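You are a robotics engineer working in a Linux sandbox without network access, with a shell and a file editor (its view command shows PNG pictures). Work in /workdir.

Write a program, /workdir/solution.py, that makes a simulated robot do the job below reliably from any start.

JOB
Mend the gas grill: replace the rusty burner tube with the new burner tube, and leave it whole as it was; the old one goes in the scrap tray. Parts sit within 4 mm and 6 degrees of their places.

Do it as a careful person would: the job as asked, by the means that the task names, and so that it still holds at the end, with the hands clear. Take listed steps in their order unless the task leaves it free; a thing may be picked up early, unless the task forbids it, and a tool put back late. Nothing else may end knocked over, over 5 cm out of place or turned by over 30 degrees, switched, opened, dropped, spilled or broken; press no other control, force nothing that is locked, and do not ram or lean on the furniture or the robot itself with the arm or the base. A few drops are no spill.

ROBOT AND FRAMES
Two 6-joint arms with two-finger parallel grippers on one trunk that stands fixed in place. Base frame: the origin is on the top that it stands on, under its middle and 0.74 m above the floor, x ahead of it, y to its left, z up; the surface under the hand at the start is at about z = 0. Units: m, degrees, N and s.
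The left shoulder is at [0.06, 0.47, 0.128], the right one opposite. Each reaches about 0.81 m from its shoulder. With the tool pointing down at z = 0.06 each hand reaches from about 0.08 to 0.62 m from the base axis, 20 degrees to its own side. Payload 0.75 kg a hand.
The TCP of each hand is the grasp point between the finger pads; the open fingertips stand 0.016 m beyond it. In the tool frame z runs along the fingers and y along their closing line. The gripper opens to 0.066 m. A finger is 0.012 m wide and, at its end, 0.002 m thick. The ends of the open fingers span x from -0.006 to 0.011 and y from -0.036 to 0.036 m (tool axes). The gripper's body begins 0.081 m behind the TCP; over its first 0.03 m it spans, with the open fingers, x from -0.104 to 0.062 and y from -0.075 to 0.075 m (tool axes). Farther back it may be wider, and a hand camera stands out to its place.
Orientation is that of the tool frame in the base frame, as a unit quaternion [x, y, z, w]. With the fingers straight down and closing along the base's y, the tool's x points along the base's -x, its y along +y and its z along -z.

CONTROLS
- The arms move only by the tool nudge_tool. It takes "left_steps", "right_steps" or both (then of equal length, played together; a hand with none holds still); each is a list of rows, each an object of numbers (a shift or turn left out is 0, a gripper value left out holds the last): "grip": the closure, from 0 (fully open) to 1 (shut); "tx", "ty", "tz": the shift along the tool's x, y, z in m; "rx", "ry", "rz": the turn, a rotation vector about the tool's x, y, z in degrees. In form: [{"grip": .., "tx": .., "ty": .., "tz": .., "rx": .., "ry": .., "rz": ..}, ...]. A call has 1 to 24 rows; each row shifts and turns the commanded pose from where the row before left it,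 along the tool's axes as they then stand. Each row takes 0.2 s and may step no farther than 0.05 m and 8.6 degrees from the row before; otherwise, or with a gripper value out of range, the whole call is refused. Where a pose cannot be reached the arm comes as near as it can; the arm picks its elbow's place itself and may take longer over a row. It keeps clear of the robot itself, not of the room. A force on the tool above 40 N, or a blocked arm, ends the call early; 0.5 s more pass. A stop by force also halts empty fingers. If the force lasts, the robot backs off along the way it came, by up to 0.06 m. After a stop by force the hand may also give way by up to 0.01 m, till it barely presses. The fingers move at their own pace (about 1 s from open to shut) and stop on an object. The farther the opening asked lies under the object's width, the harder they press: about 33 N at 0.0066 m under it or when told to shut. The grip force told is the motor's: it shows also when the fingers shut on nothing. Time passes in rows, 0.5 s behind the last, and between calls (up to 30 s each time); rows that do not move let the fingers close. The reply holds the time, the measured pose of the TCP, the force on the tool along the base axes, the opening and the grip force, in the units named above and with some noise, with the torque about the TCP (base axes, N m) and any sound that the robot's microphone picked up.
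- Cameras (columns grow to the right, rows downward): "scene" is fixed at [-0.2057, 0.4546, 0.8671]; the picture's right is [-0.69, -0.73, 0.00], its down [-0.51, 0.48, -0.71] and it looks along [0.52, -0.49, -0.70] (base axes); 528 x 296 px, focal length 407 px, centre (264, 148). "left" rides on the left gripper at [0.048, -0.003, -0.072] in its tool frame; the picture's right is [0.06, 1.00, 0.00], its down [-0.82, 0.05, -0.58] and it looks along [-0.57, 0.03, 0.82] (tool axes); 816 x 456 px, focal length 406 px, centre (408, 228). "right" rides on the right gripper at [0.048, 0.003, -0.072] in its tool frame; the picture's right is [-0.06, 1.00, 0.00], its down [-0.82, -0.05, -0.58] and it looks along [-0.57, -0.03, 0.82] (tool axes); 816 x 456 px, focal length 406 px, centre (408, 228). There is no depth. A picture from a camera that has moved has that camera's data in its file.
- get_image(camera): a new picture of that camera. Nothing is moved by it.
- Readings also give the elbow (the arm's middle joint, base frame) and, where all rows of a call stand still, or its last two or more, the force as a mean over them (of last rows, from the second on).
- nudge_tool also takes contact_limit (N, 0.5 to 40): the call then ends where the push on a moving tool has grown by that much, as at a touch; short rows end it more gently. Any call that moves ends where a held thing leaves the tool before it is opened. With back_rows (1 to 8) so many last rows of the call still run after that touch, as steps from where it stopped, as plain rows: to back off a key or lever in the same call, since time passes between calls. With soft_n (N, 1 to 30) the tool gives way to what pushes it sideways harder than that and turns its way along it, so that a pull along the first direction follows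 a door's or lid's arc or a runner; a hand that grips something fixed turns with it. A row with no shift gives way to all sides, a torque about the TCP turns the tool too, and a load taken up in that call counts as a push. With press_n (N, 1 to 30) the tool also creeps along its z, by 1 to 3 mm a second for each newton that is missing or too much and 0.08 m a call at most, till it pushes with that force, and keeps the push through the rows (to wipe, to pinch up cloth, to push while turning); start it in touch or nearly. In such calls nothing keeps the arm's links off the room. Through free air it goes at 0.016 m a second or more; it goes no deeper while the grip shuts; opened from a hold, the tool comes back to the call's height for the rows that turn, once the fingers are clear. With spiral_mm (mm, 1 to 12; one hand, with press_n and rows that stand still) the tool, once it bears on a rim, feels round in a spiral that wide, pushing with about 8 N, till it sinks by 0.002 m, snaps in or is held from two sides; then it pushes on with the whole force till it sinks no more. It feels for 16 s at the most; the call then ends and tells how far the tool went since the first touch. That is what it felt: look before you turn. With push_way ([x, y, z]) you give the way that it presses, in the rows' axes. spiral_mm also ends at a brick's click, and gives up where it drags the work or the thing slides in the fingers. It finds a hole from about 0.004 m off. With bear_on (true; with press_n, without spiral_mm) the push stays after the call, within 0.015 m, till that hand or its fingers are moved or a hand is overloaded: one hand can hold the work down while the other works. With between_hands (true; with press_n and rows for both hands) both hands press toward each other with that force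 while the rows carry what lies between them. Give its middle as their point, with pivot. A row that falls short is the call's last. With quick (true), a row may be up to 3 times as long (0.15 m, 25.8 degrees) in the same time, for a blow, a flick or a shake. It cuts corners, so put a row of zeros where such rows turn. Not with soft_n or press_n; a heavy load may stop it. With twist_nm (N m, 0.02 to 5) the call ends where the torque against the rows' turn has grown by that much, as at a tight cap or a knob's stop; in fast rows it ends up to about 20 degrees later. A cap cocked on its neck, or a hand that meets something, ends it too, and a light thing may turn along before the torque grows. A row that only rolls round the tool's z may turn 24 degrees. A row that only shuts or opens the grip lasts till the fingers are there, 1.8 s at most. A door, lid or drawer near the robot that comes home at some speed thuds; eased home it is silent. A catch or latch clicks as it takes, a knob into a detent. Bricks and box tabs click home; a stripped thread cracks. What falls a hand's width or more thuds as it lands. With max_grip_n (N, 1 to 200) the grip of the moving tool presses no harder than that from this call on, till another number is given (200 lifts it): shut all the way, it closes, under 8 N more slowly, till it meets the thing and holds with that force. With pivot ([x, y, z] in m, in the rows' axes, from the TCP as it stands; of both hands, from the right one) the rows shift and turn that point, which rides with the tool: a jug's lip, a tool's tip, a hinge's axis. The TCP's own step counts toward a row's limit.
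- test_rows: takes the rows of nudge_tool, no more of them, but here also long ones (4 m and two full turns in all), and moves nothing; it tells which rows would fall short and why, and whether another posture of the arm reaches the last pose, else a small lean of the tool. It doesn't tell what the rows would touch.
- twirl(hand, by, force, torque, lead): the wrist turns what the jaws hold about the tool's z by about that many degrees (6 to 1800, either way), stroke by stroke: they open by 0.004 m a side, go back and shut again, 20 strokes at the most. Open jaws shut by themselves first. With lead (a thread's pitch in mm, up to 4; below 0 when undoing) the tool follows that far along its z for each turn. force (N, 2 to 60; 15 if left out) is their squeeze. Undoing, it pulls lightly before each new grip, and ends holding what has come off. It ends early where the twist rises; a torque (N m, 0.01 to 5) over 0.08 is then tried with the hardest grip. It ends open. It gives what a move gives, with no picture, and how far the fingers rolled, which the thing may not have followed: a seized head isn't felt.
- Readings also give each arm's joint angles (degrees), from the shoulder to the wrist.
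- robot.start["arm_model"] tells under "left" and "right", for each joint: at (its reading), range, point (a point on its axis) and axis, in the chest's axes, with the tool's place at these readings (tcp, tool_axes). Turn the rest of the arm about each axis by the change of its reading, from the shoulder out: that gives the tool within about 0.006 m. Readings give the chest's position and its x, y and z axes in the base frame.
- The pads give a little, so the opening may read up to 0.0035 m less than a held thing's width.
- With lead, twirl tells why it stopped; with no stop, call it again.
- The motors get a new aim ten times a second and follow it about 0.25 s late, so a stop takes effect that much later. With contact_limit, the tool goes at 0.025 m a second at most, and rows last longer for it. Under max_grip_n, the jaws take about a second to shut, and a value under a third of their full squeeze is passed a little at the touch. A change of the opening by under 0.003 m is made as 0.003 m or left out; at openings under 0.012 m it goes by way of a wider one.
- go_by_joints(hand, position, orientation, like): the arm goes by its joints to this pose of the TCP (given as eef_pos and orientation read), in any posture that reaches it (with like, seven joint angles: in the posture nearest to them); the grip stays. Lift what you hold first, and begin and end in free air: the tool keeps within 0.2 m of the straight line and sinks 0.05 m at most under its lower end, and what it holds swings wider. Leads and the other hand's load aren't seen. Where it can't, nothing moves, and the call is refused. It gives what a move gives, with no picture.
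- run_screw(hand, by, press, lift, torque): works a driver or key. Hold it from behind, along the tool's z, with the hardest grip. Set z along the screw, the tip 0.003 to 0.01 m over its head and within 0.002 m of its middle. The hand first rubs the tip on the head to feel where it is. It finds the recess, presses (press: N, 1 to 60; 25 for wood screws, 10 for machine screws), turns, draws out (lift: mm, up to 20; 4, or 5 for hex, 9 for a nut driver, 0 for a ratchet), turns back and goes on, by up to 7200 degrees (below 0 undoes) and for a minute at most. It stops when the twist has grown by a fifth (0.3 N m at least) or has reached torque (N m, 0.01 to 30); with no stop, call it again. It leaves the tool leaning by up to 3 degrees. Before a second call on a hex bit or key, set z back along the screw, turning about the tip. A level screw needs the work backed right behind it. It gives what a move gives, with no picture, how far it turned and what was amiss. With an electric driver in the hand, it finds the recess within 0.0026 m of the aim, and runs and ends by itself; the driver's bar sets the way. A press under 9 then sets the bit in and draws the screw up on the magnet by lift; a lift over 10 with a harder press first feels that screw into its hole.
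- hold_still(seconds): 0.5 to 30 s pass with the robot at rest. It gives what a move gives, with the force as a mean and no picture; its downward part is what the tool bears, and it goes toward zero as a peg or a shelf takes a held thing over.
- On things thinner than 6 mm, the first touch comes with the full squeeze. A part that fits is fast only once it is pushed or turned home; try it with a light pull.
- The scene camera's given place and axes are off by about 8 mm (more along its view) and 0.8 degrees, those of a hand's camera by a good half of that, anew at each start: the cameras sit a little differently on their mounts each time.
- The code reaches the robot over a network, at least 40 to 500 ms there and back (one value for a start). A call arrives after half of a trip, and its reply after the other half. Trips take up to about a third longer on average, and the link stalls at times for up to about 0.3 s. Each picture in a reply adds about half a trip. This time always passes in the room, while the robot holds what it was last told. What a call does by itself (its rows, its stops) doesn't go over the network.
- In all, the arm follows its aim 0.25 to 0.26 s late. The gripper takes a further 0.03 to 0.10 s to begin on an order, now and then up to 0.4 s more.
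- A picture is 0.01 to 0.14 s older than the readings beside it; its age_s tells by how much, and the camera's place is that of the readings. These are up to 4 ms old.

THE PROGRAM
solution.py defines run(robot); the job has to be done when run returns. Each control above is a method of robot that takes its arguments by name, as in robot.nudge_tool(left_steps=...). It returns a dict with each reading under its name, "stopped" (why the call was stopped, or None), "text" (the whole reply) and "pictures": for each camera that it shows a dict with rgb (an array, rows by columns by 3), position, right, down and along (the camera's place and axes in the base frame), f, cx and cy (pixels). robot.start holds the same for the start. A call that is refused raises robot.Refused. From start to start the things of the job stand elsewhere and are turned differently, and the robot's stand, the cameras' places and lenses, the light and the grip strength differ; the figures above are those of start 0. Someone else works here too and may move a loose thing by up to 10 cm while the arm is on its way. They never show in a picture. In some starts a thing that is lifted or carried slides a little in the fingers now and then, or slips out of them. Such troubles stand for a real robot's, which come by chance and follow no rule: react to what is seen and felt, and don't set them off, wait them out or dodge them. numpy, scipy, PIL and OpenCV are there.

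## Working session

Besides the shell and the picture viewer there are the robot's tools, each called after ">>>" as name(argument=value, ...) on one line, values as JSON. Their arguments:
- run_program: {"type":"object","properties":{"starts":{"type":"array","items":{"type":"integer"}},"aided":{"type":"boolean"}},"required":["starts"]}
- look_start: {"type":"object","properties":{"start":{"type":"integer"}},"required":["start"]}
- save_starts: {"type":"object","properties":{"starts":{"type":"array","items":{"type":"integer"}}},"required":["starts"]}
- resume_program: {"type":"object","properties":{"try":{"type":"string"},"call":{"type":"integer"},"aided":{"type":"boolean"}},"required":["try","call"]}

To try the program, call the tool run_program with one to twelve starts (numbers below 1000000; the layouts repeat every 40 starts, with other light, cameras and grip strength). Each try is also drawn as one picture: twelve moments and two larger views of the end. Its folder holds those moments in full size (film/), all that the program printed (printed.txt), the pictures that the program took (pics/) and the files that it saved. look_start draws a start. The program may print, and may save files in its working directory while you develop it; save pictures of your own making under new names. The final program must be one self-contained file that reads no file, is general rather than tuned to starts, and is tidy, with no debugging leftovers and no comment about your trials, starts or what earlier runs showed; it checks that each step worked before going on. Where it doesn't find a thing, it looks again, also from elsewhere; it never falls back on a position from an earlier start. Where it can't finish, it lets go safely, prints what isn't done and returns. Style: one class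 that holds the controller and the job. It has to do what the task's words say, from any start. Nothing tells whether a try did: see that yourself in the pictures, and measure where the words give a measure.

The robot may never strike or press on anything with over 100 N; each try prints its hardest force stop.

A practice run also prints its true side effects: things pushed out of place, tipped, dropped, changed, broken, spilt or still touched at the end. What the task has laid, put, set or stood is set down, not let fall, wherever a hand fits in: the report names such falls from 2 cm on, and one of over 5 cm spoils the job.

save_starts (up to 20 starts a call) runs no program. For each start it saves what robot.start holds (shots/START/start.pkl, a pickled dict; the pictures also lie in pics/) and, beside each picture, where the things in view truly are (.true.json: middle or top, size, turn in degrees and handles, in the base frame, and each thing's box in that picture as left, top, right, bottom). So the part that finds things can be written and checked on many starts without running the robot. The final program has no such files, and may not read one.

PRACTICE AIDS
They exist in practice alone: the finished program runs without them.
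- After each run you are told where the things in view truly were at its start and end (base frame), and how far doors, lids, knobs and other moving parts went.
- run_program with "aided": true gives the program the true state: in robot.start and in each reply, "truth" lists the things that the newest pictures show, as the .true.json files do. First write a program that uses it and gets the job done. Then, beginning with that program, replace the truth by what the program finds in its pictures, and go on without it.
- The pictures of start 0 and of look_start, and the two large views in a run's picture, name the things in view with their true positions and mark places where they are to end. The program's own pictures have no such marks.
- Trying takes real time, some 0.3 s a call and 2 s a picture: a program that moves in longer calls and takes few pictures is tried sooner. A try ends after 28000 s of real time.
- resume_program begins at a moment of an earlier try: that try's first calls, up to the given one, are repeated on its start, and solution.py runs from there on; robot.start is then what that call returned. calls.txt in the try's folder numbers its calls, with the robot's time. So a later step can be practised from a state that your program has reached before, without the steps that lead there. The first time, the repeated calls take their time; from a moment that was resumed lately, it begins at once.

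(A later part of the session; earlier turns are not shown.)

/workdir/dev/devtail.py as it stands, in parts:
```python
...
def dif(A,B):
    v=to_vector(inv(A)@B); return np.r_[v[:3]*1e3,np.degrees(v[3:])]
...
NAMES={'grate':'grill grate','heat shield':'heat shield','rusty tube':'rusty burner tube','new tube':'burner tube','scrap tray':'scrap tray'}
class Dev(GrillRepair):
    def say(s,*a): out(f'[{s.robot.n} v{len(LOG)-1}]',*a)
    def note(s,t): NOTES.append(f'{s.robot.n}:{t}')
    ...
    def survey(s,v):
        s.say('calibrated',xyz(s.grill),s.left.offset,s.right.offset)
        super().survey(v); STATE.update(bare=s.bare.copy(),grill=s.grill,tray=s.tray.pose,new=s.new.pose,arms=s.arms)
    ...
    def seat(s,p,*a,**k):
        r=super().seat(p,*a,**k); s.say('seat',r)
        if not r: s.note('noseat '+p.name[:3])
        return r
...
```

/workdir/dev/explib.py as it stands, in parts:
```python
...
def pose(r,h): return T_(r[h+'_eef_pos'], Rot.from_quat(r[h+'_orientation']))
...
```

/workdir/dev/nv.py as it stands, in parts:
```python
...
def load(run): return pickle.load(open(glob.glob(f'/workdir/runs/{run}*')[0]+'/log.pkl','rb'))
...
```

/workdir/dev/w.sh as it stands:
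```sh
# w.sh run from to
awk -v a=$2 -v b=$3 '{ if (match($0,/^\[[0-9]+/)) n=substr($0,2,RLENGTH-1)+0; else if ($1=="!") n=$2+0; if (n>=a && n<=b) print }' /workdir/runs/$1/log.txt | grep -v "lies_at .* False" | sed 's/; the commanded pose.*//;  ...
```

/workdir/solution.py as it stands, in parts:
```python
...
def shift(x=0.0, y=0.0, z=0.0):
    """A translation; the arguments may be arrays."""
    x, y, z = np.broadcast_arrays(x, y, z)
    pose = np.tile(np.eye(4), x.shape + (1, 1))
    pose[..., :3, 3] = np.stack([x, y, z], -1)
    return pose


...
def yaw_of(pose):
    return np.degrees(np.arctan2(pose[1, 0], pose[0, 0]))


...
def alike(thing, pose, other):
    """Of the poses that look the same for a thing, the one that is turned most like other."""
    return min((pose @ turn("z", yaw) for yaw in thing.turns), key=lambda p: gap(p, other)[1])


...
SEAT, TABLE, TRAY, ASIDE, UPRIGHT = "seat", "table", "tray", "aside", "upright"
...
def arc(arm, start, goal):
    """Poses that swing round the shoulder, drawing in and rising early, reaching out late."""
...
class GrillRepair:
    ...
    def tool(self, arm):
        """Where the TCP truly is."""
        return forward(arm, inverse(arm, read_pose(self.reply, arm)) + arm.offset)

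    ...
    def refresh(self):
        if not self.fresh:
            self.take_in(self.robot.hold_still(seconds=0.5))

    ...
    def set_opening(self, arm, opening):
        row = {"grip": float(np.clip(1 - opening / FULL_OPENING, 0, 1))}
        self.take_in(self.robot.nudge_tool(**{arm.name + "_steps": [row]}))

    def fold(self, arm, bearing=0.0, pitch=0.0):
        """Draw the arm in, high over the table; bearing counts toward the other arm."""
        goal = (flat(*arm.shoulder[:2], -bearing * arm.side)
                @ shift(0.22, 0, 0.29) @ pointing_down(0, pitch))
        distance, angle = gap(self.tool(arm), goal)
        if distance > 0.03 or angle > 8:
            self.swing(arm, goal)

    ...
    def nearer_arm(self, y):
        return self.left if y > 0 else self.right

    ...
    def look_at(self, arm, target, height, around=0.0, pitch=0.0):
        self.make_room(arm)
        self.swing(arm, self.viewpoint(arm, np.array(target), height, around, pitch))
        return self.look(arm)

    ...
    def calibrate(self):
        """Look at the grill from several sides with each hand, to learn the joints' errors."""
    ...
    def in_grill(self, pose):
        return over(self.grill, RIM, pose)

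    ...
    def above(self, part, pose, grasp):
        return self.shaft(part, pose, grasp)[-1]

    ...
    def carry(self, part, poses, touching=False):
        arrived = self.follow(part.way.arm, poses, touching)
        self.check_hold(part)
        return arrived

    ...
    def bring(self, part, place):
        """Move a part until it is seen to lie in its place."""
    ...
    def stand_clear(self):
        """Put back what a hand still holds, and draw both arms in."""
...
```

View /workdir/runs/035_start183/film.png

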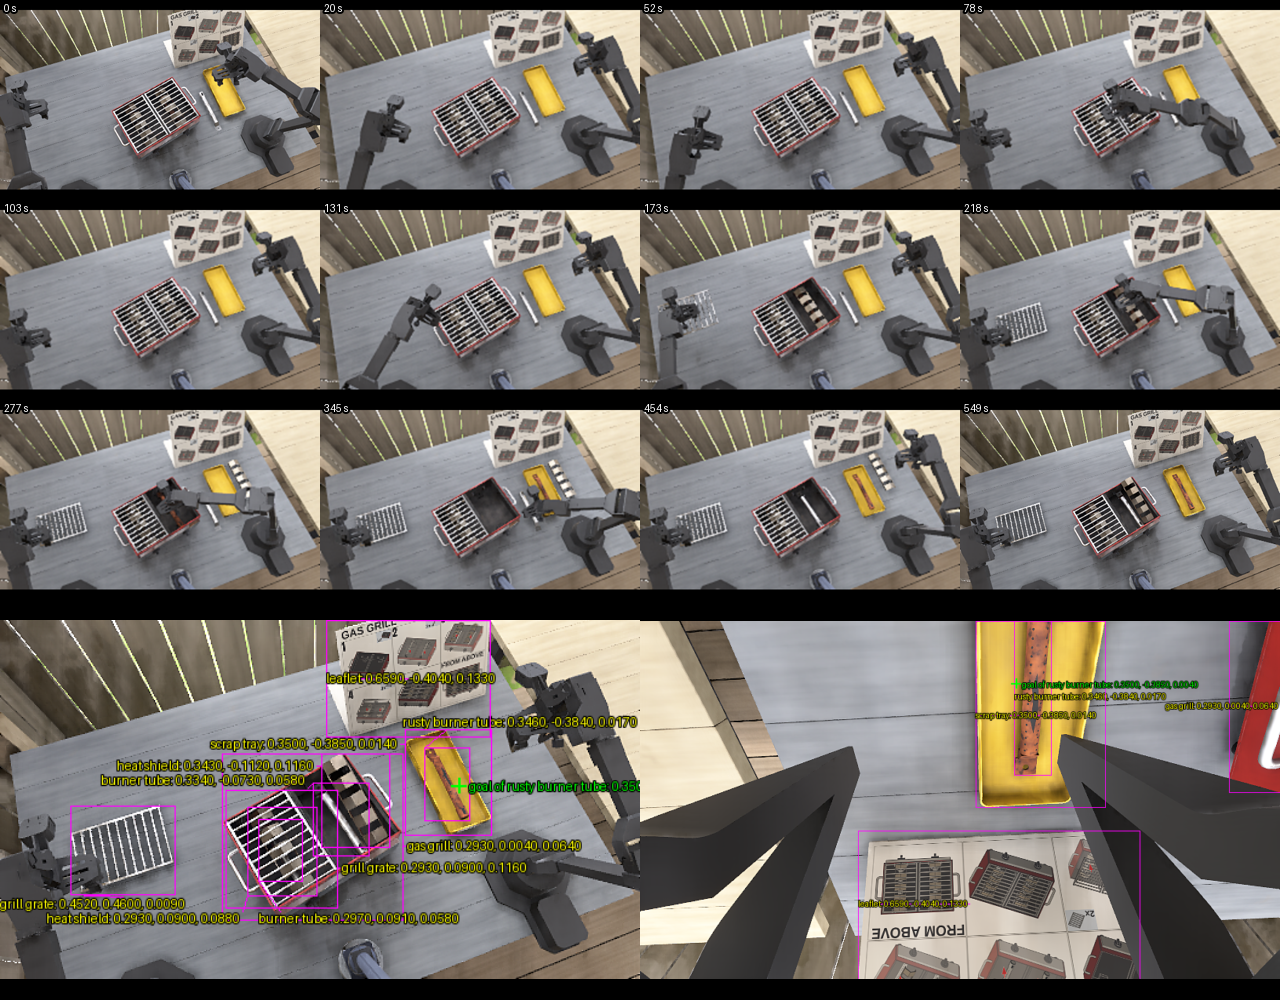

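```bash
cd /workdir/dev; cat x4.py; cat sv.py; cat ed.py; python - <<'E'
import pickle
L=pickle.load(open('/workdir/runs/035_start183/log.pkl','rb'))
for t in L[-1]['truth']: print(t)
E
```

```text
_righting=righting
class Exp(Dev):
    def mend(s):
        global righting
        for arm in s.arms: s.fold(arm)
        s.survey(s.calibrate())
        p=s.new; sg=1 if int(s.grill[0,3]*1000)%2 else -1
        righting=lambda part: sg*(np.sign(part.roll*sg) or 1)*RIGHTING_TURN
        for k in range(6):
            if not p.seen: s.search(p)
            s.note('roll%.0f'%p.roll)
            if abs(p.roll)>160: break
            p.way=s.plan(p,UPRIGHT); s.move(p)
        righting=_righting
        for k in range(7):
            if not p.seen: s.search(p)
            s.note('roll%.0f'%p.roll)
            if not p.roll: break
            p.way=s.plan(p,UPRIGHT); s.move(p)
# usage: sv.py cols scale [m] [n] run:idx[,idx] ...
from nv import *
cols=int(sys.argv[1]); k=float(sys.argv[2]); ims=[]; cs=[(0,255,0),(255,0,255),(0,255,255),(255,128,0)]
for a in sys.argv[3:]:
    if ':' not in a: continue
    run,idx=a.split(':'); V=views(run)
    for i in map(int,idx.split(',')):
        v=full(V[i]); im=draw(v,[] if 'n' in sys.argv else [(f['model'],f['pose'],cs[j%4]) for j,f in enumerate(v.fits.values())],k,0.85,mask='m' in sys.argv)
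        cv2.putText(im,f"{i} n{v.n} "+' '.join('%.2f'%f['share'] for f in v.fits.values()),(3,14),0,0.45,(255,255,0),1); ims.append(im)
mont(ims,cols)
def sub(f,a,b,n=1):
    s=open(f).read(); assert s.count(a)==n,(f,a,s.count(a)); open(f,'w').write(s.replace(a,b))
def cut(f,a,b,new):
    s=open(f).read(); i=s.index(a); j=s.index(b,i); open(f,'w').write(s[:i]+new+s[j:])
H,V,M,P,C,F,CH,J,R=['/workdir/src/'+x+'.py' for x in '00_head 10_vision 20_models 25_plan 30_control 35_find 40_choose 45_job 50_run'.split()]
{'name': 'gas grill', 'centre': [0.293, 0.004, 0.064], 'size': [0.412, 0.276, 0.128], 'yaw': -78.0, 'tilt': 0, 'foot_top_z': [0.0, 0.128]}
{'name': 'burner tube', 'centre': [0.297, 0.091, 0.058], 'size': [0.028, 0.218, 0.026], 'yaw': -78.0, 'tilt': 0, 'foot_top_z': [0.045, 0.071]}
{'name': 'heat shield', 'centre': [0.293, 0.09, 0.088], 'size': [0.056, 0.226, 0.026], 'yaw': -78.0, 'tilt': 0, 'foot_top_z': [0.075, 0.101]}
{'name': 'grill grate', 'centre': [0.293, 0.09, 0.116], 'size': [0.16, 0.228, 0.018], 'yaw': -78.0, 'tilt': 0, 'foot_top_z': [0.107, 0.125]}
{'name': 'burner tube', 'centre': [0.334, -0.073, 0.058], 'size': [0.028, 0.218, 0.026], 'yaw': -77.0, 'tilt': 0, 'foot_top_z': [0.045, 0.071]}
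{'name': 'heat shield', 'centre': [0.343, -0.112, 0.116], 'size': [0.056, 0.226, 0.026], 'yaw': -88.0, 'tilt': 34, 'foot_top_z': [0.055, 0.177]}
{'name': 'grill grate', 'centre': [0.452, 0.46, 0.009], 'size': [0.16, 0.228, 0.018], 'yaw': 0.0, 'tilt': 0, 'foot_top_z': [0.0, 0.018]}
{'name': 'rusty burner tube', 'centre': [0.346, -0.384, 0.017], 'size': [0.028, 0.218, 0.026], 'yaw': -90.0, 'tilt': 0, 'foot_top_z': [0.004, 0.03]}
{'name': 'scrap tray', 'top': [0.35, -0.385, 0.004], 'size': [0.114, 0.274], 'yaw': -90.0}
{'name': 'scrap tray', 'centre': [0.35, -0.385, 0.014], 'size': [0.12, 0.28, 0.028], 'yaw': -90.0, 'tilt': 0, 'foot_top_z': [0.0, 0.028]}
```

```bash
cd /workdir/dev; python - <<'E'
import cv2,numpy as np,glob
a=cv2.imread('/workdir/runs/033_start170/pics/148_left.png')[::-1,::-1][180:456,330:560]
p=sorted(glob.glob('/workdir/runs/035_start183/pics/*.png'))[-1]
b=cv2.imread(p)[::-1,::-1]
a=cv2.resize(a,None,fx=2.5,fy=2.5,interpolation=cv2.INTER_CUBIC)
M=np.zeros((a.shape[0],a.shape[1]+816,3),np.uint8); M[:,:a.shape[1]]=a; M[:456,a.shape[1]:]=b
cv2.imwrite('a.png',M)
E
```

```text
(no output)
```

View /workdir/dev/a.png

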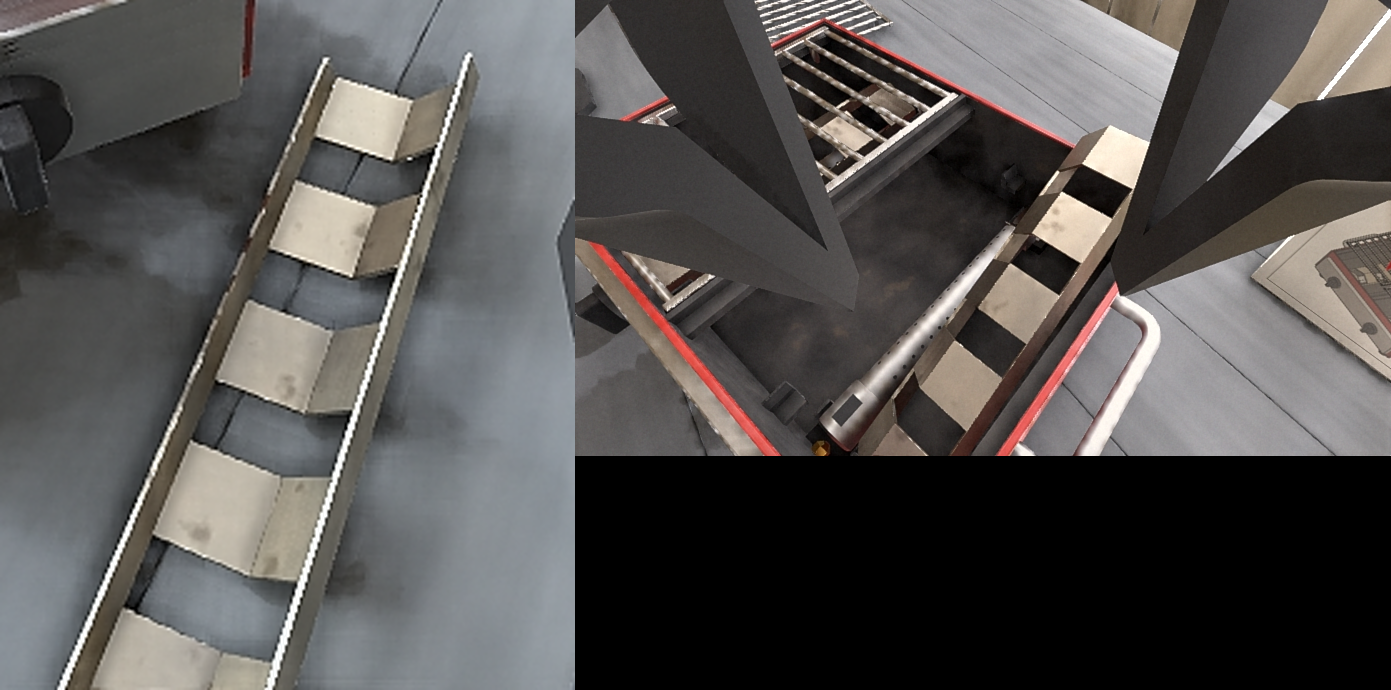

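```bash
cd /workdir/dev; cat > x5.py <<'E'

class Exp(Dev):
    """Practice only: lets each part go somewhere over the grill, to exercise the recovery."""
    drop=False; extra=True
    def bring_over(s,p,goal):
        if s.drop:
            arm=p.way.arm; s.refresh()
            path=arc(arm,s.tool(arm),s.above(p,goal,p.aloft))
            c=(path@inv(p.aloft))[:,:3,3]; d=norm(c[:,:2]-(s.grill@p.seat)[:2,3],axis=1)
            ok=np.flatnonzero((d>0.012)&(d<0.17))
            if len(ok):
                s.drop=False
                want=s.rng.uniform(0.015,0.16); i=ok[np.abs(d[ok]-want).argmin()]
                s.carry(p,list(path[:i+1]))
                s.set_opening(arm,p.spread)
                s.say('DROP',p.name,'d %.3f'%d[i],dif(s.grill@p.seat,alike(p,s.tool(arm)@inv(p.grasp),s.grill@p.seat))); s.note('DROP '+p.name[:3]); s.dropped=True
                raise Lost
        return super().bring_over(p,goal)
    def move(s,p):
        s.dropped=False
        super().move(p)
        if s.dropped and s.extra:
            x,y=p.pose[:2,3]; target=np.array([x,y,0.1*s.in_grill(shift(x,y))])
            for around in (55,-55,0): s.look_at(s.nearer_arm(y),target,0.24,around)
            ts=[t for t in s.robot.truth or [] if t['name']==NAMES[p.name] and 'centre' in t]
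            ts=[t for t in ts if not (t['tilt']==0 and abs((inv(s.grill)@np.r_[t['centre'],1])[0]+0.084)<0.02 and abs(t['centre'][2]-p.seat[2,3]-p.size[2]/2)<0.004)]
            for t in ts: s.say('LANDED',p.name,((inv(s.grill@shift(0.084))@np.r_[t['centre'],1])[:3]*1e3).round(),'yaw %.0f'%((t['yaw']-yaw_of(s.grill)+90)%180-90),'tilt',t['tilt'],t['foot_top_z'])
    def mend(s):
        for arm in s.arms: s.fold(arm)
        s.survey(s.calibrate())
        s.rng=np.random.default_rng(int(s.grill[0,3]*1e7))
        for p,place in s.plan_list():
            s.drop=True
            try: s.bring(p,place); s.note('ok')
            except Stuck as e:
                s.note('STUCK'); s.say('STUCK',e); s.drop=False; s.stand_clear()
                if p is not s.new and s.in_grill(p.pose): break
    def plan_list(s):
        return [(s.grate,TABLE),(s.shield,TABLE),(s.old,TRAY),(s.new,SEAT),(s.shield,SEAT),(s.shield,TABLE),(s.shield,SEAT),(s.grate,SEAT)]
E
cd ..; cat src/*.py dev/devtail.py dev/x5.py > solution.py; python -c "import solution"
```

```text
(no output)
```

>>> run_program(starts=[122,124,126,128,131,134,136,139,140,142,143,149], aided=true)

```text
start 122: the program ran to its end; ended at 1193 s after 556 calls; force stops 0; side effects: none; picture: runs/036_start122/film.png
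truly, at the start (base frame, m): gas grill middle [0.355, 0.182, 0.064], turned -85.0 degrees; burner tube middle [0.37, 0.267, 0.058], turned -85.0 degrees; heat shield middle [0.366, 0.267, 0.088], turned -85.0 degrees; grill grate middle [0.366, 0.267, 0.116], turned -85.0 degrees; burner tube middle [0.305, -0.112, 0.013], turned -76.0 degrees; heat shield middle [0.38, 0.1, 0.088], turned -85.0 degrees; grill grate middle [0.38, 0.1, 0.116], turned -85.0 degrees; rusty burner tube middle [0.384, 0.1, 0.058], turned -85.0 degrees; scrap tray top [0.35, -0.285, 0.004], turned -90.0 degrees; scrap tray middle [0.35, -0.285, 0.014], turned -90.0 degrees
truly, at the end (base frame, m): gas grill middle [0.355, 0.182, 0.064], turned -85.0 degrees; burner tube middle [0.37, 0.267, 0.058], turned -85.0 degrees; heat shield middle [0.366, 0.267, 0.088], turned -85.0 degrees; grill grate middle [0.366, 0.267, 0.116], turned -85.0 degrees; burner tube middle [0.385, 0.099, 0.058], turned -85.0 degrees; heat shield middle [0.194, 0.129, 0.012], turned 26.0 degrees; grill grate middle [0.407, 0.194, 0.124], turned -55.0 degrees; rusty burner tube middle [0.344, -0.282, 0.017], turned 91.0 degrees; scrap tray top [0.35, -0.285, 0.004], turned -90.0 degrees; scrap tray middle [0.35, -0.285, 0.014], turned -90.0 degrees
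DONE calls 556 views 118 t 1192.7 real 1156 cpu 156 | 79:DROP gra, 125:ok, 145:DROP hea, 161:unseen hea, 164:ok, 189:DROP rus, !232:left hand out of reach, , !233:left hand out of reach, , 233:retreat rus, 324:ok, 331:unseen new, 394:DROP new, !433:stopped in row 8 (left h, 460:retreat new, 514:ok, 514:STUCK, 517:ok, 517:STUCK, 538:DROP gra, 554:STUCK

start 124: the program ran to its end; ended at 374 s after 195 calls; force stops 0; side effects: none; picture: runs/036_start124/film.png
truly, at the start (base frame, m): gas grill middle [0.382, 0.055, 0.064], turned -67.0 degrees; burner tube middle [0.37, 0.141, 0.058], turned -67.0 degrees; heat shield middle [0.366, 0.139, 0.088], turned -67.0 degrees; grill grate middle [0.366, 0.139, 0.116], turned -67.0 degrees; burner tube middle [0.409, -0.239, 0.013], turned 80.0 degrees; heat shield middle [0.432, -0.015, 0.088], turned -67.0 degrees; grill grate middle [0.432, -0.015, 0.116], turned -67.0 degrees; rusty burner tube middle [0.436, -0.014, 0.058], turned -67.0 degrees; scrap tray top [0.35, -0.435, 0.004], turned -90.0 degrees; scrap tray middle [0.35, -0.435, 0.014], turned -90.0 degrees
truly, at the end (base frame, m): gas grill middle [0.382, 0.055, 0.064], turned -67.0 degrees; burner tube middle [0.37, 0.141, 0.058], turned -67.0 degrees; heat shield middle [0.366, 0.139, 0.088], turned -67.0 degrees; grill grate middle [0.365, 0.145, 0.094], turned -67.0 degrees; burner tube middle [0.409, -0.239, 0.013], turned 80.0 degrees; heat shield middle [0.412, -0.054, 0.105], turned -54.0 degrees; grill grate middle [0.437, 0.43, 0.009], turned 3.0 degrees; rusty burner tube middle [0.436, -0.013, 0.058], turned -67.0 degrees; scrap tray top [0.35, -0.435, 0.004], turned -90.0 degrees; scrap tray middle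 [0.35, -0.435, 0.014], turned -90.0 degrees; leaflet middle [0.638, -0.428, 0.133], turned -91.0 degrees
DONE calls 195 views 43 t 374.4 real 400 cpu 39 | 84:DROP gra, 114:nogrip gra, !142:stopped in row 13 (left , 147:ok, 172:DROP hea, 189:unseen hea, 192:STUCK

start 126: the program ran to its end; ended at 421 s after 205 calls; force stops 0; side effects: none; picture: runs/036_start126/film.png
truly, at the start (base frame, m): gas grill middle [0.274, 0.021, 0.064], turned -115.0 degrees; burner tube middle [0.329, 0.088, 0.058], turned -115.0 degrees; heat shield middle [0.325, 0.09, 0.088], turned -115.0 degrees; grill grate middle [0.325, 0.09, 0.116], turned -115.0 degrees; burner tube middle [0.41, -0.292, 0.013], turned 88.0 degrees; heat shield middle [0.255, -0.063, 0.088], turned -115.0 degrees; grill grate middle [0.255, -0.063, 0.116], turned -115.0 degrees; rusty burner tube middle [0.259, -0.064, 0.058], turned -115.0 degrees; scrap tray top [0.35, -0.385, 0.004], turned -90.0 degrees; scrap tray middle [0.35, -0.385, 0.014], turned -90.0 degrees
truly, at the end (base frame, m): gas grill middle [0.274, 0.021, 0.064], turned -115.0 degrees; burner tube middle [0.329, 0.088, 0.058], turned -115.0 degrees; heat shield middle [0.325, 0.09, 0.088], turned -115.0 degrees; grill grate middle [0.326, 0.09, 0.116], turned -115.0 degrees; burner tube middle [0.41, -0.292, 0.013], turned 88.0 degrees; heat shield middle [0.241, -0.091, 0.067], turned -125.0 degrees; grill grate middle [0.436, 0.443, 0.009], turned 0.0 degrees; rusty burner tube middle [0.258, -0.063, 0.058], turned -115.0 degrees; scrap tray top [0.35, -0.385, 0.004], turned -90.0 degrees; scrap tray middle [0.35, -0.385, 0.014], turned -90.0 degrees
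DONE calls 205 views 50 t 420.5 real 449 cpu 58 | 82:DROP gra, 133:ok, 154:DROP hea, 171:unseen hea, 174:unseen hea, 178:unseen hea, 181:unseen hea, 184:unseen hea, 187:unseen hea, 190:unseen hea, 194:unseen hea, 197:unseen hea, 200:unseen hea, 203:unseen hea, 203:STUCK

start 128: the program ran to its end; ended at 311 s after 132 calls; force stops 0; side effects: none; picture: runs/036_start128/film.png
truly, at the start (base frame, m): gas grill middle [0.426, 0.098, 0.064], turned -126.0 degrees; burner tube middle [0.493, 0.153, 0.058], turned -126.0 degrees; heat shield middle [0.49, 0.155, 0.088], turned -126.0 degrees; grill grate middle [0.49, 0.155, 0.116], turned -126.0 degrees; burner tube middle [0.336, -0.248, 0.013], turned 88.0 degrees; heat shield middle [0.391, 0.019, 0.088], turned -126.0 degrees; grill grate middle [0.391, 0.019, 0.116], turned -126.0 degrees; rusty burner tube middle [0.394, 0.017, 0.058], turned -126.0 degrees; scrap tray top [0.293, -0.35, 0.004], turned -93.0 degrees; scrap tray middle [0.293, -0.35, 0.014], turned -93.0 degrees
truly, at the end (base frame, m): gas grill middle [0.426, 0.098, 0.064], turned -126.0 degrees; burner tube middle [0.493, 0.153, 0.058], turned -126.0 degrees; heat shield middle [0.49, 0.155, 0.088], turned -126.0 degrees; grill grate middle [0.49, 0.155, 0.116], turned -126.0 degrees; burner tube middle [0.336, -0.248, 0.013], turned 88.0 degrees; heat shield middle [0.391, 0.019, 0.088], turned -126.0 degrees; grill grate middle [0.286, -0.08, 0.072], turned -107.0 degrees; scrap tray top [0.293, -0.35, 0.004], turned -93.0 degrees; scrap tray middle [0.293, -0.35, 0.014], turned -93.0 degrees
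DONE calls 132 views 35 t 310.5 real 334 cpu 46 | 81:DROP gra, 97:unseen gra, 100:unseen gra, 104:unseen gra, 107:unseen gra, 110:unseen gra, 113:unseen gra, 116:unseen gra, 121:unseen gra, 124:unseen gra, 127:unseen gra, 130:unseen gra, 130:STUCK, 132:STUCK

start 131: the program ran to its end; ended at 402 s after 205 calls; force stops 0; side effects: none; picture: runs/036_start131/film.png
truly, at the start (base frame, m): gas grill middle [0.282, 0.123, 0.064], turned -95.0 degrees; burner tube middle [0.311, 0.205, 0.058], turned -95.0 degrees; heat shield middle [0.307, 0.206, 0.088], turned -95.0 degrees; grill grate middle [0.307, 0.206, 0.116], turned -95.0 degrees; burner tube middle [0.219, -0.202, 0.013], turned 92.0 degrees; heat shield middle [0.294, 0.038, 0.088], turned -95.0 degrees; grill grate middle [0.294, 0.038, 0.116], turned -95.0 degrees; rusty burner tube middle [0.298, 0.038, 0.058], turned -95.0 degrees; scrap tray top [0.35, -0.385, 0.004], turned -90.0 degrees; scrap tray middle [0.35, -0.385, 0.014], turned -90.0 degrees
truly, at the end (base frame, m): gas grill middle [0.282, 0.123, 0.064], turned -95.0 degrees; burner tube middle [0.311, 0.205, 0.058], turned -95.0 degrees; heat shield middle [0.307, 0.206, 0.088], turned -95.0 degrees; grill grate middle [0.307, 0.206, 0.116], turned -95.0 degrees; burner tube middle [0.219, -0.202, 0.013], turned 92.0 degrees; heat shield middle [0.321, -0.048, 0.129], turned -89.0 degrees; grill grate middle [0.462, 0.581, 0.009], turned 91.0 degrees; rusty burner tube middle [0.298, 0.038, 0.058], turned -95.0 degrees; scrap tray top [0.35, -0.385, 0.004], turned -90.0 degrees; scrap tray middle [0.35, -0.385, 0.014], turned -90.0 degrees; leaflet middle [0.645, -0.449, 0.133], turned -80.0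 degrees
DONE calls 205 views 50 t 401.8 real 457 cpu 57 | 79:DROP gra, 127:ok, 153:DROP hea, 170:unseen hea, 173:unseen hea, 177:unseen hea, 180:unseen hea, 183:unseen hea, 186:unseen hea, 189:unseen hea, 194:unseen hea, 197:unseen hea, 200:unseen hea, 203:unseen hea, 203:STUCK

start 134: the program ran to its end; ended at 635 s after 243 calls; force stops 0; side effects: gg burner old was dropped, not set down; picture: runs/036_start134/film.png
truly, at the start (base frame, m): gas grill middle [0.376, 0.225, 0.064], turned -70.0 degrees; burner tube middle [0.368, 0.311, 0.058], turned -70.0 degrees; heat shield middle [0.364, 0.31, 0.088], turned -70.0 degrees; grill grate middle [0.364, 0.31, 0.116], turned -70.0 degrees; burner tube middle [0.172, -0.091, 0.013], turned 95.0 degrees; heat shield middle [0.421, 0.152, 0.088], turned -70.0 degrees; grill grate middle [0.421, 0.152, 0.116], turned -70.0 degrees; rusty burner tube middle [0.425, 0.154, 0.058], turned -70.0 degrees; scrap tray top [0.35, -0.285, 0.004], turned -90.0 degrees; scrap tray middle [0.35, -0.285, 0.014], turned -90.0 degrees; leaflet middle [0.661, -0.334, 0.133], turned -98.0 degrees
truly, at the end (base frame, m): gas grill middle [0.376, 0.225, 0.064], turned -70.0 degrees; burner tube middle [0.368, 0.311, 0.058], turned -70.0 degrees; heat shield middle [0.364, 0.31, 0.088], turned -70.0 degrees; grill grate middle [0.364, 0.31, 0.116], turned -70.0 degrees; burner tube middle [0.172, -0.091, 0.013], turned 95.0 degrees; heat shield middle [0.208, 0.106, 0.012], turned 16.0 degrees; grill grate middle [0.43, 0.572, 0.009], turned 89.0 degrees; rusty burner tube middle [0.394, 0.181, 0.075], turned 95.0 degrees; scrap tray top [0.35, -0.285, 0.004], turned -90.0 degrees; scrap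 tray middle [0.35, -0.285, 0.014], turned -90.0 degrees; leaflet middle [0.661, -0.334, 0.133], turned -98.0 degrees
DONE calls 243 views 60 t 635.0 real 769 cpu 220 | 79:DROP gra, 125:ok, 144:DROP hea, 160:unseen hea, 163:ok, 190:DROP rus, 206:unseen rus, 209:unseen rus, 213:unseen rus, 218:unseen rus, 221:unseen rus, 224:unseen rus, 227:unseen rus, 232:unseen rus, 235:unseen rus, 238:unseen rus, 241:unseen rus, 241:STUCK

start 136: the program ran to its end; ended at 354 s after 176 calls; force stops 0; side effects: none; picture: runs/036_start136/film.png
truly, at the start (base frame, m): gas grill middle [0.33, 0.105, 0.064], turned -131.0 degrees; burner tube middle [0.402, 0.154, 0.058], turned -131.0 degrees; heat shield middle [0.399, 0.156, 0.088], turned -131.0 degrees; grill grate middle [0.399, 0.156, 0.116], turned -131.0 degrees; burner tube middle [0.369, -0.214, 0.013], turned 72.0 degrees; heat shield middle [0.289, 0.029, 0.088], turned -131.0 degrees; grill grate middle [0.289, 0.029, 0.116], turned -131.0 degrees; rusty burner tube middle [0.292, 0.027, 0.058], turned -131.0 degrees; scrap tray top [0.35, -0.385, 0.004], turned -90.0 degrees; scrap tray middle [0.35, -0.385, 0.014], turned -90.0 degrees
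truly, at the end (base frame, m): gas grill middle [0.33, 0.105, 0.064], turned -131.0 degrees; burner tube middle [0.402, 0.154, 0.058], turned -131.0 degrees; heat shield middle [0.399, 0.156, 0.088], turned -131.0 degrees; grill grate middle [0.399, 0.156, 0.116], turned -131.0 degrees; burner tube middle [0.369, -0.214, 0.013], turned 72.0 degrees; heat shield middle [0.291, 0.03, 0.067], turned -137.0 degrees; grill grate middle [0.442, 0.467, 0.009], turned -1.0 degrees; rusty burner tube middle [0.291, 0.027, 0.058], turned -132.0 degrees; scrap tray top [0.35, -0.385, 0.004], turned -90.0 degrees; scrap tray middle [0.35, -0.385, 0.014], turned -90.0 degrees; leaflet middle [0.634, -0.436, 0.133], turned -96.0 degrees
DONE calls 176 views 43 t 354.4 real 374 cpu 44 | 79:DROP gra, 96:unseen gra, 130:ok, 150:DROP hea, 166:unseen hea, 169:unseen hea, 173:STUCK

start 139: the program ran to its end; ended at 726 s after 264 calls; force stops 0; side effects: none; picture: runs/036_start139/film.png
truly, at the start (base frame, m): gas grill middle [0.359, 0.088, 0.064], turned -52.0 degrees; burner tube middle [0.324, 0.167, 0.058], turned -52.0 degrees; heat shield middle [0.321, 0.165, 0.088], turned -52.0 degrees; grill grate middle [0.321, 0.165, 0.116], turned -52.0 degrees; burner tube middle [0.389, -0.273, 0.013], turned -85.0 degrees; heat shield middle [0.425, 0.033, 0.088], turned -52.0 degrees; grill grate middle [0.425, 0.033, 0.116], turned -52.0 degrees; rusty burner tube middle [0.428, 0.035, 0.058], turned -52.0 degrees; scrap tray top [0.35, -0.385, 0.004], turned -90.0 degrees; scrap tray middle [0.35, -0.385, 0.014], turned -90.0 degrees
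truly, at the end (base frame, m): gas grill middle [0.359, 0.088, 0.064], turned -52.0 degrees; burner tube middle [0.324, 0.167, 0.058], turned -52.0 degrees; heat shield middle [0.321, 0.165, 0.088], turned -52.0 degrees; grill grate middle [0.321, 0.165, 0.116], turned -52.0 degrees; burner tube middle [0.389, -0.273, 0.013], turned -85.0 degrees; heat shield middle [0.402, 0.01, 0.106], turned -50.0 degrees; grill grate middle [0.465, 0.578, 0.009], turned 90.0 degrees; rusty burner tube middle [0.429, 0.036, 0.058], turned -52.0 degrees; scrap tray top [0.35, -0.385, 0.004], turned -90.0 degrees; scrap tray middle [0.35, -0.385, 0.014], turned -90.0 degrees; leaflet middle [0.679, -0.414, 0.133], turned -97.0 degrees
DONE calls 264 views 65 t 726.2 real 846 cpu 231 | 80:DROP gra, 131:ok, 155:DROP hea, 170:unseen hea, 179:unseen hea, 186:unseen hea, 189:unseen hea, 193:unseen hea, 198:unseen hea, 201:unseen hea, 204:unseen hea, 207:unseen hea, 212:unseen hea, 215:ok, 220:unseen rus, 228:unseen rus, 231:unseen rus, 234:unseen rus, 239:unseen rus, 242:unseen rus, 245:unseen rus, 248:unseen rus, 253:unseen rus, 256:unseen rus, 259:unseen rus, 262:unseen rus, 262:STUCK

start 140: the program ran to its end; ended at 799 s after 277 calls; force stops 0; side effects: none; picture: runs/036_start140/film.png
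truly, at the start (base frame, m): gas grill middle [0.272, 0.031, 0.064], turned -106.0 degrees; heat shield middle [0.312, 0.107, 0.088], turned -106.0 degrees; grill grate middle [0.312, 0.107, 0.116], turned -106.0 degrees; burner tube middle [0.398, -0.283, 0.013], turned 65.0 degrees; heat shield middle [0.267, -0.055, 0.088], turned -106.0 degrees; grill grate middle [0.267, -0.055, 0.116], turned -106.0 degrees; rusty burner tube middle [0.27, -0.056, 0.058], turned -106.0 degrees; scrap tray top [0.35, -0.485, 0.004], turned -90.0 degrees; scrap tray middle [0.35, -0.485, 0.014], turned -90.0 degrees
truly, at the end (base frame, m): gas grill middle [0.272, 0.031, 0.064], turned -106.0 degrees; heat shield middle [0.312, 0.107, 0.088], turned -106.0 degrees; grill grate middle [0.312, 0.107, 0.116], turned -106.0 degrees; burner tube middle [0.398, -0.284, 0.013], turned 66.0 degrees; heat shield middle [0.25, -0.202, 0.012], turned 89.0 degrees; grill grate middle [0.404, 0.337, 0.009], turned -120.0 degrees; rusty burner tube middle [0.29, -0.097, 0.099], turned -151.0 degrees; scrap tray top [0.35, -0.485, 0.004], turned -90.0 degrees; scrap tray middle [0.35, -0.485, 0.014], turned -90.0 degrees; leaflet middle [0.679, -0.48, 0.133], turned -83.0 degrees
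DONE calls 277 views 65 t 798.6 real 878 cpu 241 | 84:DROP gra, 136:ok, 157:DROP hea, 174:unseen hea, 177:unseen hea, 181:ok, !199:stopped in row 10 (right, 225:DROP rus, 242:unseen rus, 245:unseen rus, 249:unseen rus, 252:unseen rus, 255:unseen rus, 258:unseen rus, 261:unseen rus, 266:unseen rus, 269:unseen rus, 272:unseen rus, 275:unseen rus, 275:STUCK

start 142: the program ran to its end; ended at 403 s after 173 calls; force stops 0; side effects: none; picture: runs/036_start142/film.png
truly, at the start (base frame, m): gas grill middle [0.369, 0.016, 0.064], turned -53.0 degrees; burner tube middle [0.336, 0.096, 0.058], turned -53.0 degrees; heat shield middle [0.333, 0.094, 0.088], turned -53.0 degrees; grill grate middle [0.333, 0.094, 0.116], turned -53.0 degrees; burner tube middle [0.318, -0.297, 0.013], turned 75.0 degrees; heat shield middle [0.433, -0.041, 0.088], turned -53.0 degrees; grill grate middle [0.433, -0.041, 0.116], turned -53.0 degrees; rusty burner tube middle [0.436, -0.039, 0.058], turned -53.0 degrees; scrap tray top [0.35, -0.435, 0.004], turned -90.0 degrees; scrap tray middle [0.35, -0.435, 0.014], turned -90.0 degrees; leaflet middle [0.648, -0.482, 0.133], turned -96.0 degrees
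truly, at the end (base frame, m): gas grill middle [0.369, 0.016, 0.064], turned -53.0 degrees; burner tube middle [0.336, 0.096, 0.058], turned -53.0 degrees; heat shield middle [0.333, 0.094, 0.088], turned -53.0 degrees; grill grate middle [0.333, 0.094, 0.116], turned -53.0 degrees; burner tube middle [0.318, -0.297, 0.013], turned 75.0 degrees; heat shield middle [0.433, -0.041, 0.088], turned -53.0 degrees; grill grate middle [0.283, -0.141, 0.072], turned -53.0 degrees; rusty burner tube middle [0.436, -0.039, 0.058], turned -53.0 degrees; scrap tray top [0.35, -0.435, 0.004], turned -90.0 degrees; scrap tray middle [0.35, -0.435, 0.014], turned -90.0 degrees; leaflet middle [0.648, -0.482, 0.133], turned -96.0 degrees
DONE calls 173 views 47 t 402.4 real 446 cpu 80 | 79:DROP gra, 95:unseen gra, 104:unseen gra, 110:unseen gra, 113:unseen gra, 120:unseen gra, 129:unseen gra, 135:unseen gra, 138:unseen gra, 142:unseen gra, 148:unseen gra, 151:unseen gra, 154:unseen gra, 157:unseen gra, 162:unseen gra, 165:unseen gra, 168:unseen gra, 171:unseen gra, 171:STUCK

start 143: the program ran to its end; ended at 933 s after 403 calls; force stops 14, the hardest at 47 N; side effects: none; picture: runs/036_start143/film.png
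truly, at the start (base frame, m): gas grill middle [0.293, 0.004, 0.064], turned -78.0 degrees; burner tube middle [0.297, 0.09, 0.058], turned -78.0 degrees; heat shield middle [0.293, 0.09, 0.088], turned -78.0 degrees; grill grate middle [0.293, 0.09, 0.116], turned -78.0 degrees; burner tube middle [0.268, -0.272, 0.013], turned 93.0 degrees; heat shield middle [0.329, -0.074, 0.088], turned -78.0 degrees; grill grate middle [0.329, -0.074, 0.116], turned -78.0 degrees; rusty burner tube middle [0.333, -0.074, 0.058], turned -78.0 degrees; scrap tray top [0.35, -0.385, 0.004], turned -90.0 degrees; scrap tray middle [0.35, -0.385, 0.014], turned -90.0 degrees; leaflet middle [0.659, -0.404, 0.133], turned -90.0 degrees
truly, at the end (base frame, m): gas grill middle [0.293, 0.004, 0.064], turned -78.0 degrees; burner tube middle [0.297, 0.091, 0.058], turned -78.0 degrees; heat shield middle [0.293, 0.09, 0.088], turned -78.0 degrees; grill grate middle [0.295, 0.091, 0.116], turned -78.0 degrees; burner tube middle [0.268, -0.272, 0.013], turned 93.0 degrees; heat shield middle [0.329, -0.074, 0.088], turned -78.0 degrees; grill grate middle [0.336, -0.006, 0.124], turned -75.0 degrees; rusty burner tube middle [0.333, -0.073, 0.058], turned -78.0 degrees; scrap tray top [0.35, -0.385, 0.004], turned -90.0 degrees; scrap tray middle [0.35, -0.385, 0.014], turned -90.0 degrees; leaflet middle [0.659, -0.404, 0.133], turned -90.0 degrees
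DONE calls 403 views 66 t 932.6 real 807 cpu 55 | 83:DROP gra, 102:ok, !110:stopped in row 9 (right , 110:nogrip hea, !134:stopped in row 6 (right , 134:nogrip hea, !155:stopped in row 7 (right , 155:nogrip hea, !175:stopped in row 7 (right , 175:nogrip hea, !196:stopped in row 6 (right , 196:nogrip hea, !218:stopped in row 5 (right , 218:nogrip hea, !244:stopped in row 6 (right , 244:nogrip hea, !264:stopped in row 7 (right , 264:nogrip hea, !285:stopped in row 6 (right , 285:nogrip hea, !306:stopped in row 6 (right , 306:nogrip hea, !333:stopped in row 4 (right , 333:nogrip hea, !353:stopped

start 149: the program ran to its end; ended at 360 s after 167 calls; force stops 0; side effects: none; picture: runs/036_start149/film.png
truly, at the start (base frame, m): gas grill middle [0.354, -0.04, 0.064], turned -110.0 degrees; burner tube middle [0.404, 0.031, 0.058], turned -110.0 degrees; heat shield middle [0.4, 0.033, 0.088], turned -110.0 degrees; grill grate middle [0.4, 0.033, 0.116], turned -110.0 degrees; burner tube middle [0.371, -0.363, 0.013], turned -101.0 degrees; heat shield middle [0.342, -0.125, 0.088], turned -110.0 degrees; grill grate middle [0.342, -0.125, 0.116], turned -110.0 degrees; rusty burner tube middle [0.346, -0.126, 0.058], turned -110.0 degrees; scrap tray top [0.35, -0.485, 0.004], turned -90.0 degrees; scrap tray middle [0.35, -0.485, 0.014], turned -90.0 degrees; leaflet middle [0.64, -0.54, 0.133], turned -88.0 degrees
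truly, at the end (base frame, m): gas grill middle [0.354, -0.04, 0.064], turned -110.0 degrees; burner tube middle [0.404, 0.031, 0.058], turned -110.0 degrees; heat shield middle [0.4, 0.033, 0.088], turned -110.0 degrees; grill grate middle [0.4, 0.033, 0.116], turned -110.0 degrees; burner tube middle [0.371, -0.363, 0.013], turned -101.0 degrees; heat shield middle [0.349, -0.139, 0.105], turned -109.0 degrees; grill grate middle [0.216, -0.25, 0.07], turned -42.0 degrees; rusty burner tube middle [0.346, -0.128, 0.058], turned -110.0 degrees; scrap tray top [0.35, -0.485, 0.004], turned -90.0 degrees; scrap tray middle [0.35, -0.485, 0.014], turned -90.0 degrees; leaflet middle [0.64, -0.54, 0.133], turned -88.0 degrees
DONE calls 167 views 43 t 360.3 real 390 cpu 57 | 77:DROP gra, 93:ok, 116:DROP hea, 133:unseen hea, 136:unseen hea, 140:unseen hea, 143:unseen hea, 146:unseen hea, 149:unseen hea, 152:unseen hea, 156:unseen hea, 159:unseen hea, 162:unseen hea, 165:unseen hea, 165:STUCK
```

```bash
cd /workdir; for d in runs/036_start*; do echo -n "${d#runs/036_start} "; grep "DROP\|LANDED" $d/log.txt | grep -v "^DONE" | sed 's/  */ /g; s/\[[0-9]* v/v/; s/LANDED [a-z]* *[a-z]* /→ /; s/\] DROP//; s/\[ /[/' | awk '/→/{printf "%s\n    ",$0; next}{printf "%s %s ",$2,($4=="d"?$5:$4)}'; echo; done | grep -v "^ *$" | cut -c1-140
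```

```text
122 grate 0.065 v23] → [-63. 21. 125.] yaw 17 tilt 5 [0.105, 0.145]
    heat 0.164 v38] → [-45. -186. 12.] yaw -68 tilt 153 [-0.012, 0.036]
    rusty 0.035 v47] → [-6. -15. 47.] yaw -43 tilt 0 [0.034, 0.06]
    new 0.038 v87] → [-1. -15. 47.] yaw -39 tilt 0 [0.034, 0.06]
    grate 0.099 v116] → [-94. 32. 124.] yaw 31 tilt 1 [0.113, 0.135]
124 grate 0.112 v23] → [-97. 52. 124.] yaw 9 tilt 1 [0.113, 0.135]
    heat 0.102 v40] → [32. -31. 105.] yaw 12 tilt 24 [0.046, 0.165]
126 grate 0.063 v23] → [-67. 0. 125.] yaw 10 tilt 0 [0.116, 0.134]
    heat 0.045 v38] → [32. -4. 67.] yaw -10 tilt 38 [0.034, 0.1]
128 grate 0.150 v23] → [144. -30. 72.] yaw 18 tilt 46 [-0.008, 0.153]
131 grate 0.039 v23] → [-34. 18. 136.] yaw 11 tilt 1 [0.126, 0.146]
    heat 0.078 v38] → [84. 36. 129.] yaw 6 tilt 25 [0.105, 0.152]
134 grate 0.054 v24] → [-45. 32. 130.] yaw 15 tilt 3 [0.114, 0.146]
    heat 0.156 v39] → [-28. -213. 12.] yaw 85 tilt 153 [-0.012, 0.036]
    rusty 0.060 v48] → [-33. -13. 75.] yaw -16 tilt 153 [0.015, 0.136]
136 grate 0.083 v23] → [-83. -13. 132.] yaw 19 tilt 10 [0.104, 0.16]
    heat 0.013 v39] → [-1. 2. 67.] yaw -6 tilt 17 [0.034, 0.101]
139 grate 0.094 v23] → [-64. 69. 124.] yaw 18 tilt 1 [0.113, 0.136]
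    heat 0.047 v38] → [3. -35. 106.] yaw 2 tilt 24 [0.048, 0.163]
140 grate 0.061 v24] → [-65. 6. 125.] yaw 16 tilt 0 [0.116, 0.134]
    heat 0.122 v39] → [144. 26. 12.] yaw 15 tilt 160 [-0.01, 0.034]
    rusty 0.069 v53] → [32. 36. 99.] yaw -45 tilt 51 [0.028, 0.17]
142 grate 0.113 v23] → [-3. -173. 72.] yaw 0 tilt 41 [-0.009, 0.154]
143 grate 0.041 v23] → [-41. 19. 130.] yaw 7 tilt 2 [0.116, 0.144]
149 grate 0.126 v23] → [161. -78. 70.] yaw 68 tilt 39 [-0.009, 0.149]
    heat 0.017 v31] → [11. 9. 105.] yaw 1 tilt 19 [0.056, 0.155]
```

```bash
cd /workdir; for r in "143 83 104" "149 77 95" "139 155 216" "124 172 195" "136 150 176" "122 538 556" "124 84 147"; do set -- $r; echo "== $1"; bash dev/w.sh 036_start$1 $2 $3 170 | grep "recognise.*True\|PLAN\|STUCK\|grip \|  !"; done; cd dev; python sv.py 3 0.55 n 036_start128:24,25 036_start142:25 036_start126:39,40 036_start131:39 036_start134:49,50 036_start140:54 036_start124:41 036_start136:40 036_start140:40
```

```text
== 143
[102 v24] recognise grate True 0.44/161 (0.459 0.083 -0.002 yaw 16 tilt 1.6) roll 0 [ -70.6 161.3 -149. -1.5 0.6 86.4] TRUE err [ 166.4 -6.6 -108.5] yaw -86 tilt 0
[102 v24] PLAN heat shield table -> table right 1.7 (+90 p0 r0 y-0) (0.375 -0.520 0.000 yaw -90 tilt 0.0)
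== 149
[93 v24] recognise grate True 0.60/60 (0.130 -0.334 -0.000 yaw -42 tilt 2.1) roll 0 [ 142.1 -123.8 -149. 1.3 -1.1 36.5] TRUE err [-86.1 -83.9 -61.2] yaw -0 tilt 39
[93 v24] PLAN heat shield table -> table right 7.0 (+90 p14 r0 y-1) (0.390 -0.610 0.000 yaw -90 tilt 0.0)
== 139
[173 v40] recognise heat shield True 0.62/117 (0.322 0.074 0.130 yaw -52 tilt 2.1) roll 0 [-103.1 -8.3 -22.3 -3.3 -3. -1.5] TRUE err [ 0.6 -90.2 55.4] yaw -0 tilt 0
[173 v40] PLAN heat shield table -> table left 3.2 (-90 p0 r0 y0) (0.300 0.395 0.000 yaw 105 tilt 0.0)
[215 v51] recognise heat shield True 0.98/41 (0.314 -0.031 -0.001 yaw -142 tilt 0.2) roll 0 [ 73.5 -72.1 -133.9 -2.1 1.4 -89.6] TRUE err [-88.4 -41.2 -94.2] yaw 88 tilt 2
[215 v51] PLAN rusty tube tray -> tray right 2.7 (+90 p18 r0 y0) (0.347 -0.384 0.004 yaw -90 tilt 0.0)
== 124
[192 v42] recognise heat shield True 0.64/116 (0.250 0.108 0.015 yaw 24 tilt 0.2) roll 0 [-210.7 8.1 -136.4 -0.5 0.1 83.4] TRUE err [-116.4 -31.2 -60.1] yaw -89 tilt 0
[192 v42] PLAN heat shield table -> table left 31.7 (-90 p14 r0 y1) (0.105 0.200 0.000 yaw -45 tilt 0.0)
[192 v42] STUCK no arm can bring the heat shield to the table
DONE calls 195 views 43 t 374.4 real 400 cpu 39 | 84:DROP gra, 114:nogrip gra, !142:stopped in row 13 (left , 147:ok, 172:DROP hea, 189:unseen hea, 192:STUCK
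== 136
[173 v42] recognise heat shield True 0.66/133 (0.260 0.071 0.061 yaw -135 tilt 8.0) roll 0 [-11.3 -47.9 -13.1 -6.4 4.4 -4.7] TRUE err [-30.4 39.2 7.1] yaw 2 tilt 17
[173 v42] PLAN heat shield table -> table right 33.1 (-90 p14 r0 y1) (0.120 -0.190 0.000 yaw -165 tilt 0.0)
[173 v42] STUCK no arm can bring the heat shield to the table
DONE calls 176 views 43 t 354.4 real 374 cpu 44 | 79:DROP gra, 96:unseen gra, 130:ok, 150:DROP hea, 166:unseen hea, 169:unseen hea, 173:STUCK
== 122
[554 v117] recognise grate True 0.64/38 (0.530 0.173 -0.001 yaw 33 tilt 1.4) roll 0 [ 88.3 86.9 -141.1 -3.5 -0.5 89.4] TRUE err [ 122.7 -20.7 -116.3] yaw 88 tilt 1
[554 v117] PLAN grate seat -> table left 78.7 (+178 p24 r5 y-0) (0.480 0.575 0.000 yaw -90 tilt 0.0)
[554 v117] STUCK no arm can bring the grate to the seat
== 124
[100 v24] recognise grate True 0.85/338 (0.431 0.101 0.115 yaw -56 tilt 0.8) roll 0 [ 0.8 1.1 -34.2 1.2 0.2 0.1] TRUE err [-5.2 3. -0.4] yaw 1 tilt 1
[100 v24] PLAN grate table -> table left 2.3 (-0 p16 r0 y0) (0.450 0.470 0.000 yaw 0 tilt 0.0)
[103 v25] recognise grate True 0.83/168 (0.429 0.102 0.115 yaw -56 tilt 0.9) roll 0 [-1.4 -0.8 0.6 -0.1 -0.4 -0.1] TRUE err [-6.7 3.7 0.1] yaw 1 tilt 1
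[106 v26] recognise grate True 0.78/145 (0.429 0.102 0.115 yaw -56 tilt 0.9) roll 0 [-0. -0.2 -0.2 -0. -0. -0. ] TRUE err [-6.8 3.6 -0.1] yaw 1 tilt 1
[114 v26] grip False 0.78/145 op 0.0578
[118 v26] PLAN grate table -> table left 3.3 (-0 p0 r0 y0) (0.435 0.440 0.000 yaw 0 tilt 0.0)
[120 v27] recognise grate True 0.79/172 (0.430 0.101 0.115 yaw -56 tilt 0.9) roll 0 [ 1.4 0.2 -0.2 0.1 0.4 0.2] TRUE err [-5.8 2.5 -0.3] yaw 1 tilt 1
[123 v28] recognise grate True 0.80/152 (0.430 0.101 0.115 yaw -56 tilt 0.9) roll 0 [-0.2 0.1 0.3 -0. -0.1 -0.1] TRUE err [-5.9 2.6 -0. ] yaw 1 tilt 1
[127 v28] grip True 0.80/152 op 0.0509
[147 v33] recognise grate True 0.87/219 (0.428 0.434 -0.001 yaw 3 tilt 0.2) roll 0 [ -9.6 -7.2 -10. 0.3 0.4 2.6] TRUE err [-8.9 4. -1.4] yaw 0 tilt 0
[147 v33] PLAN heat shield table -> table right 2.1 (+90 p21 r0 y-1) (0.165 -0.205 0.000 yaw -15 tilt 0.0)
```

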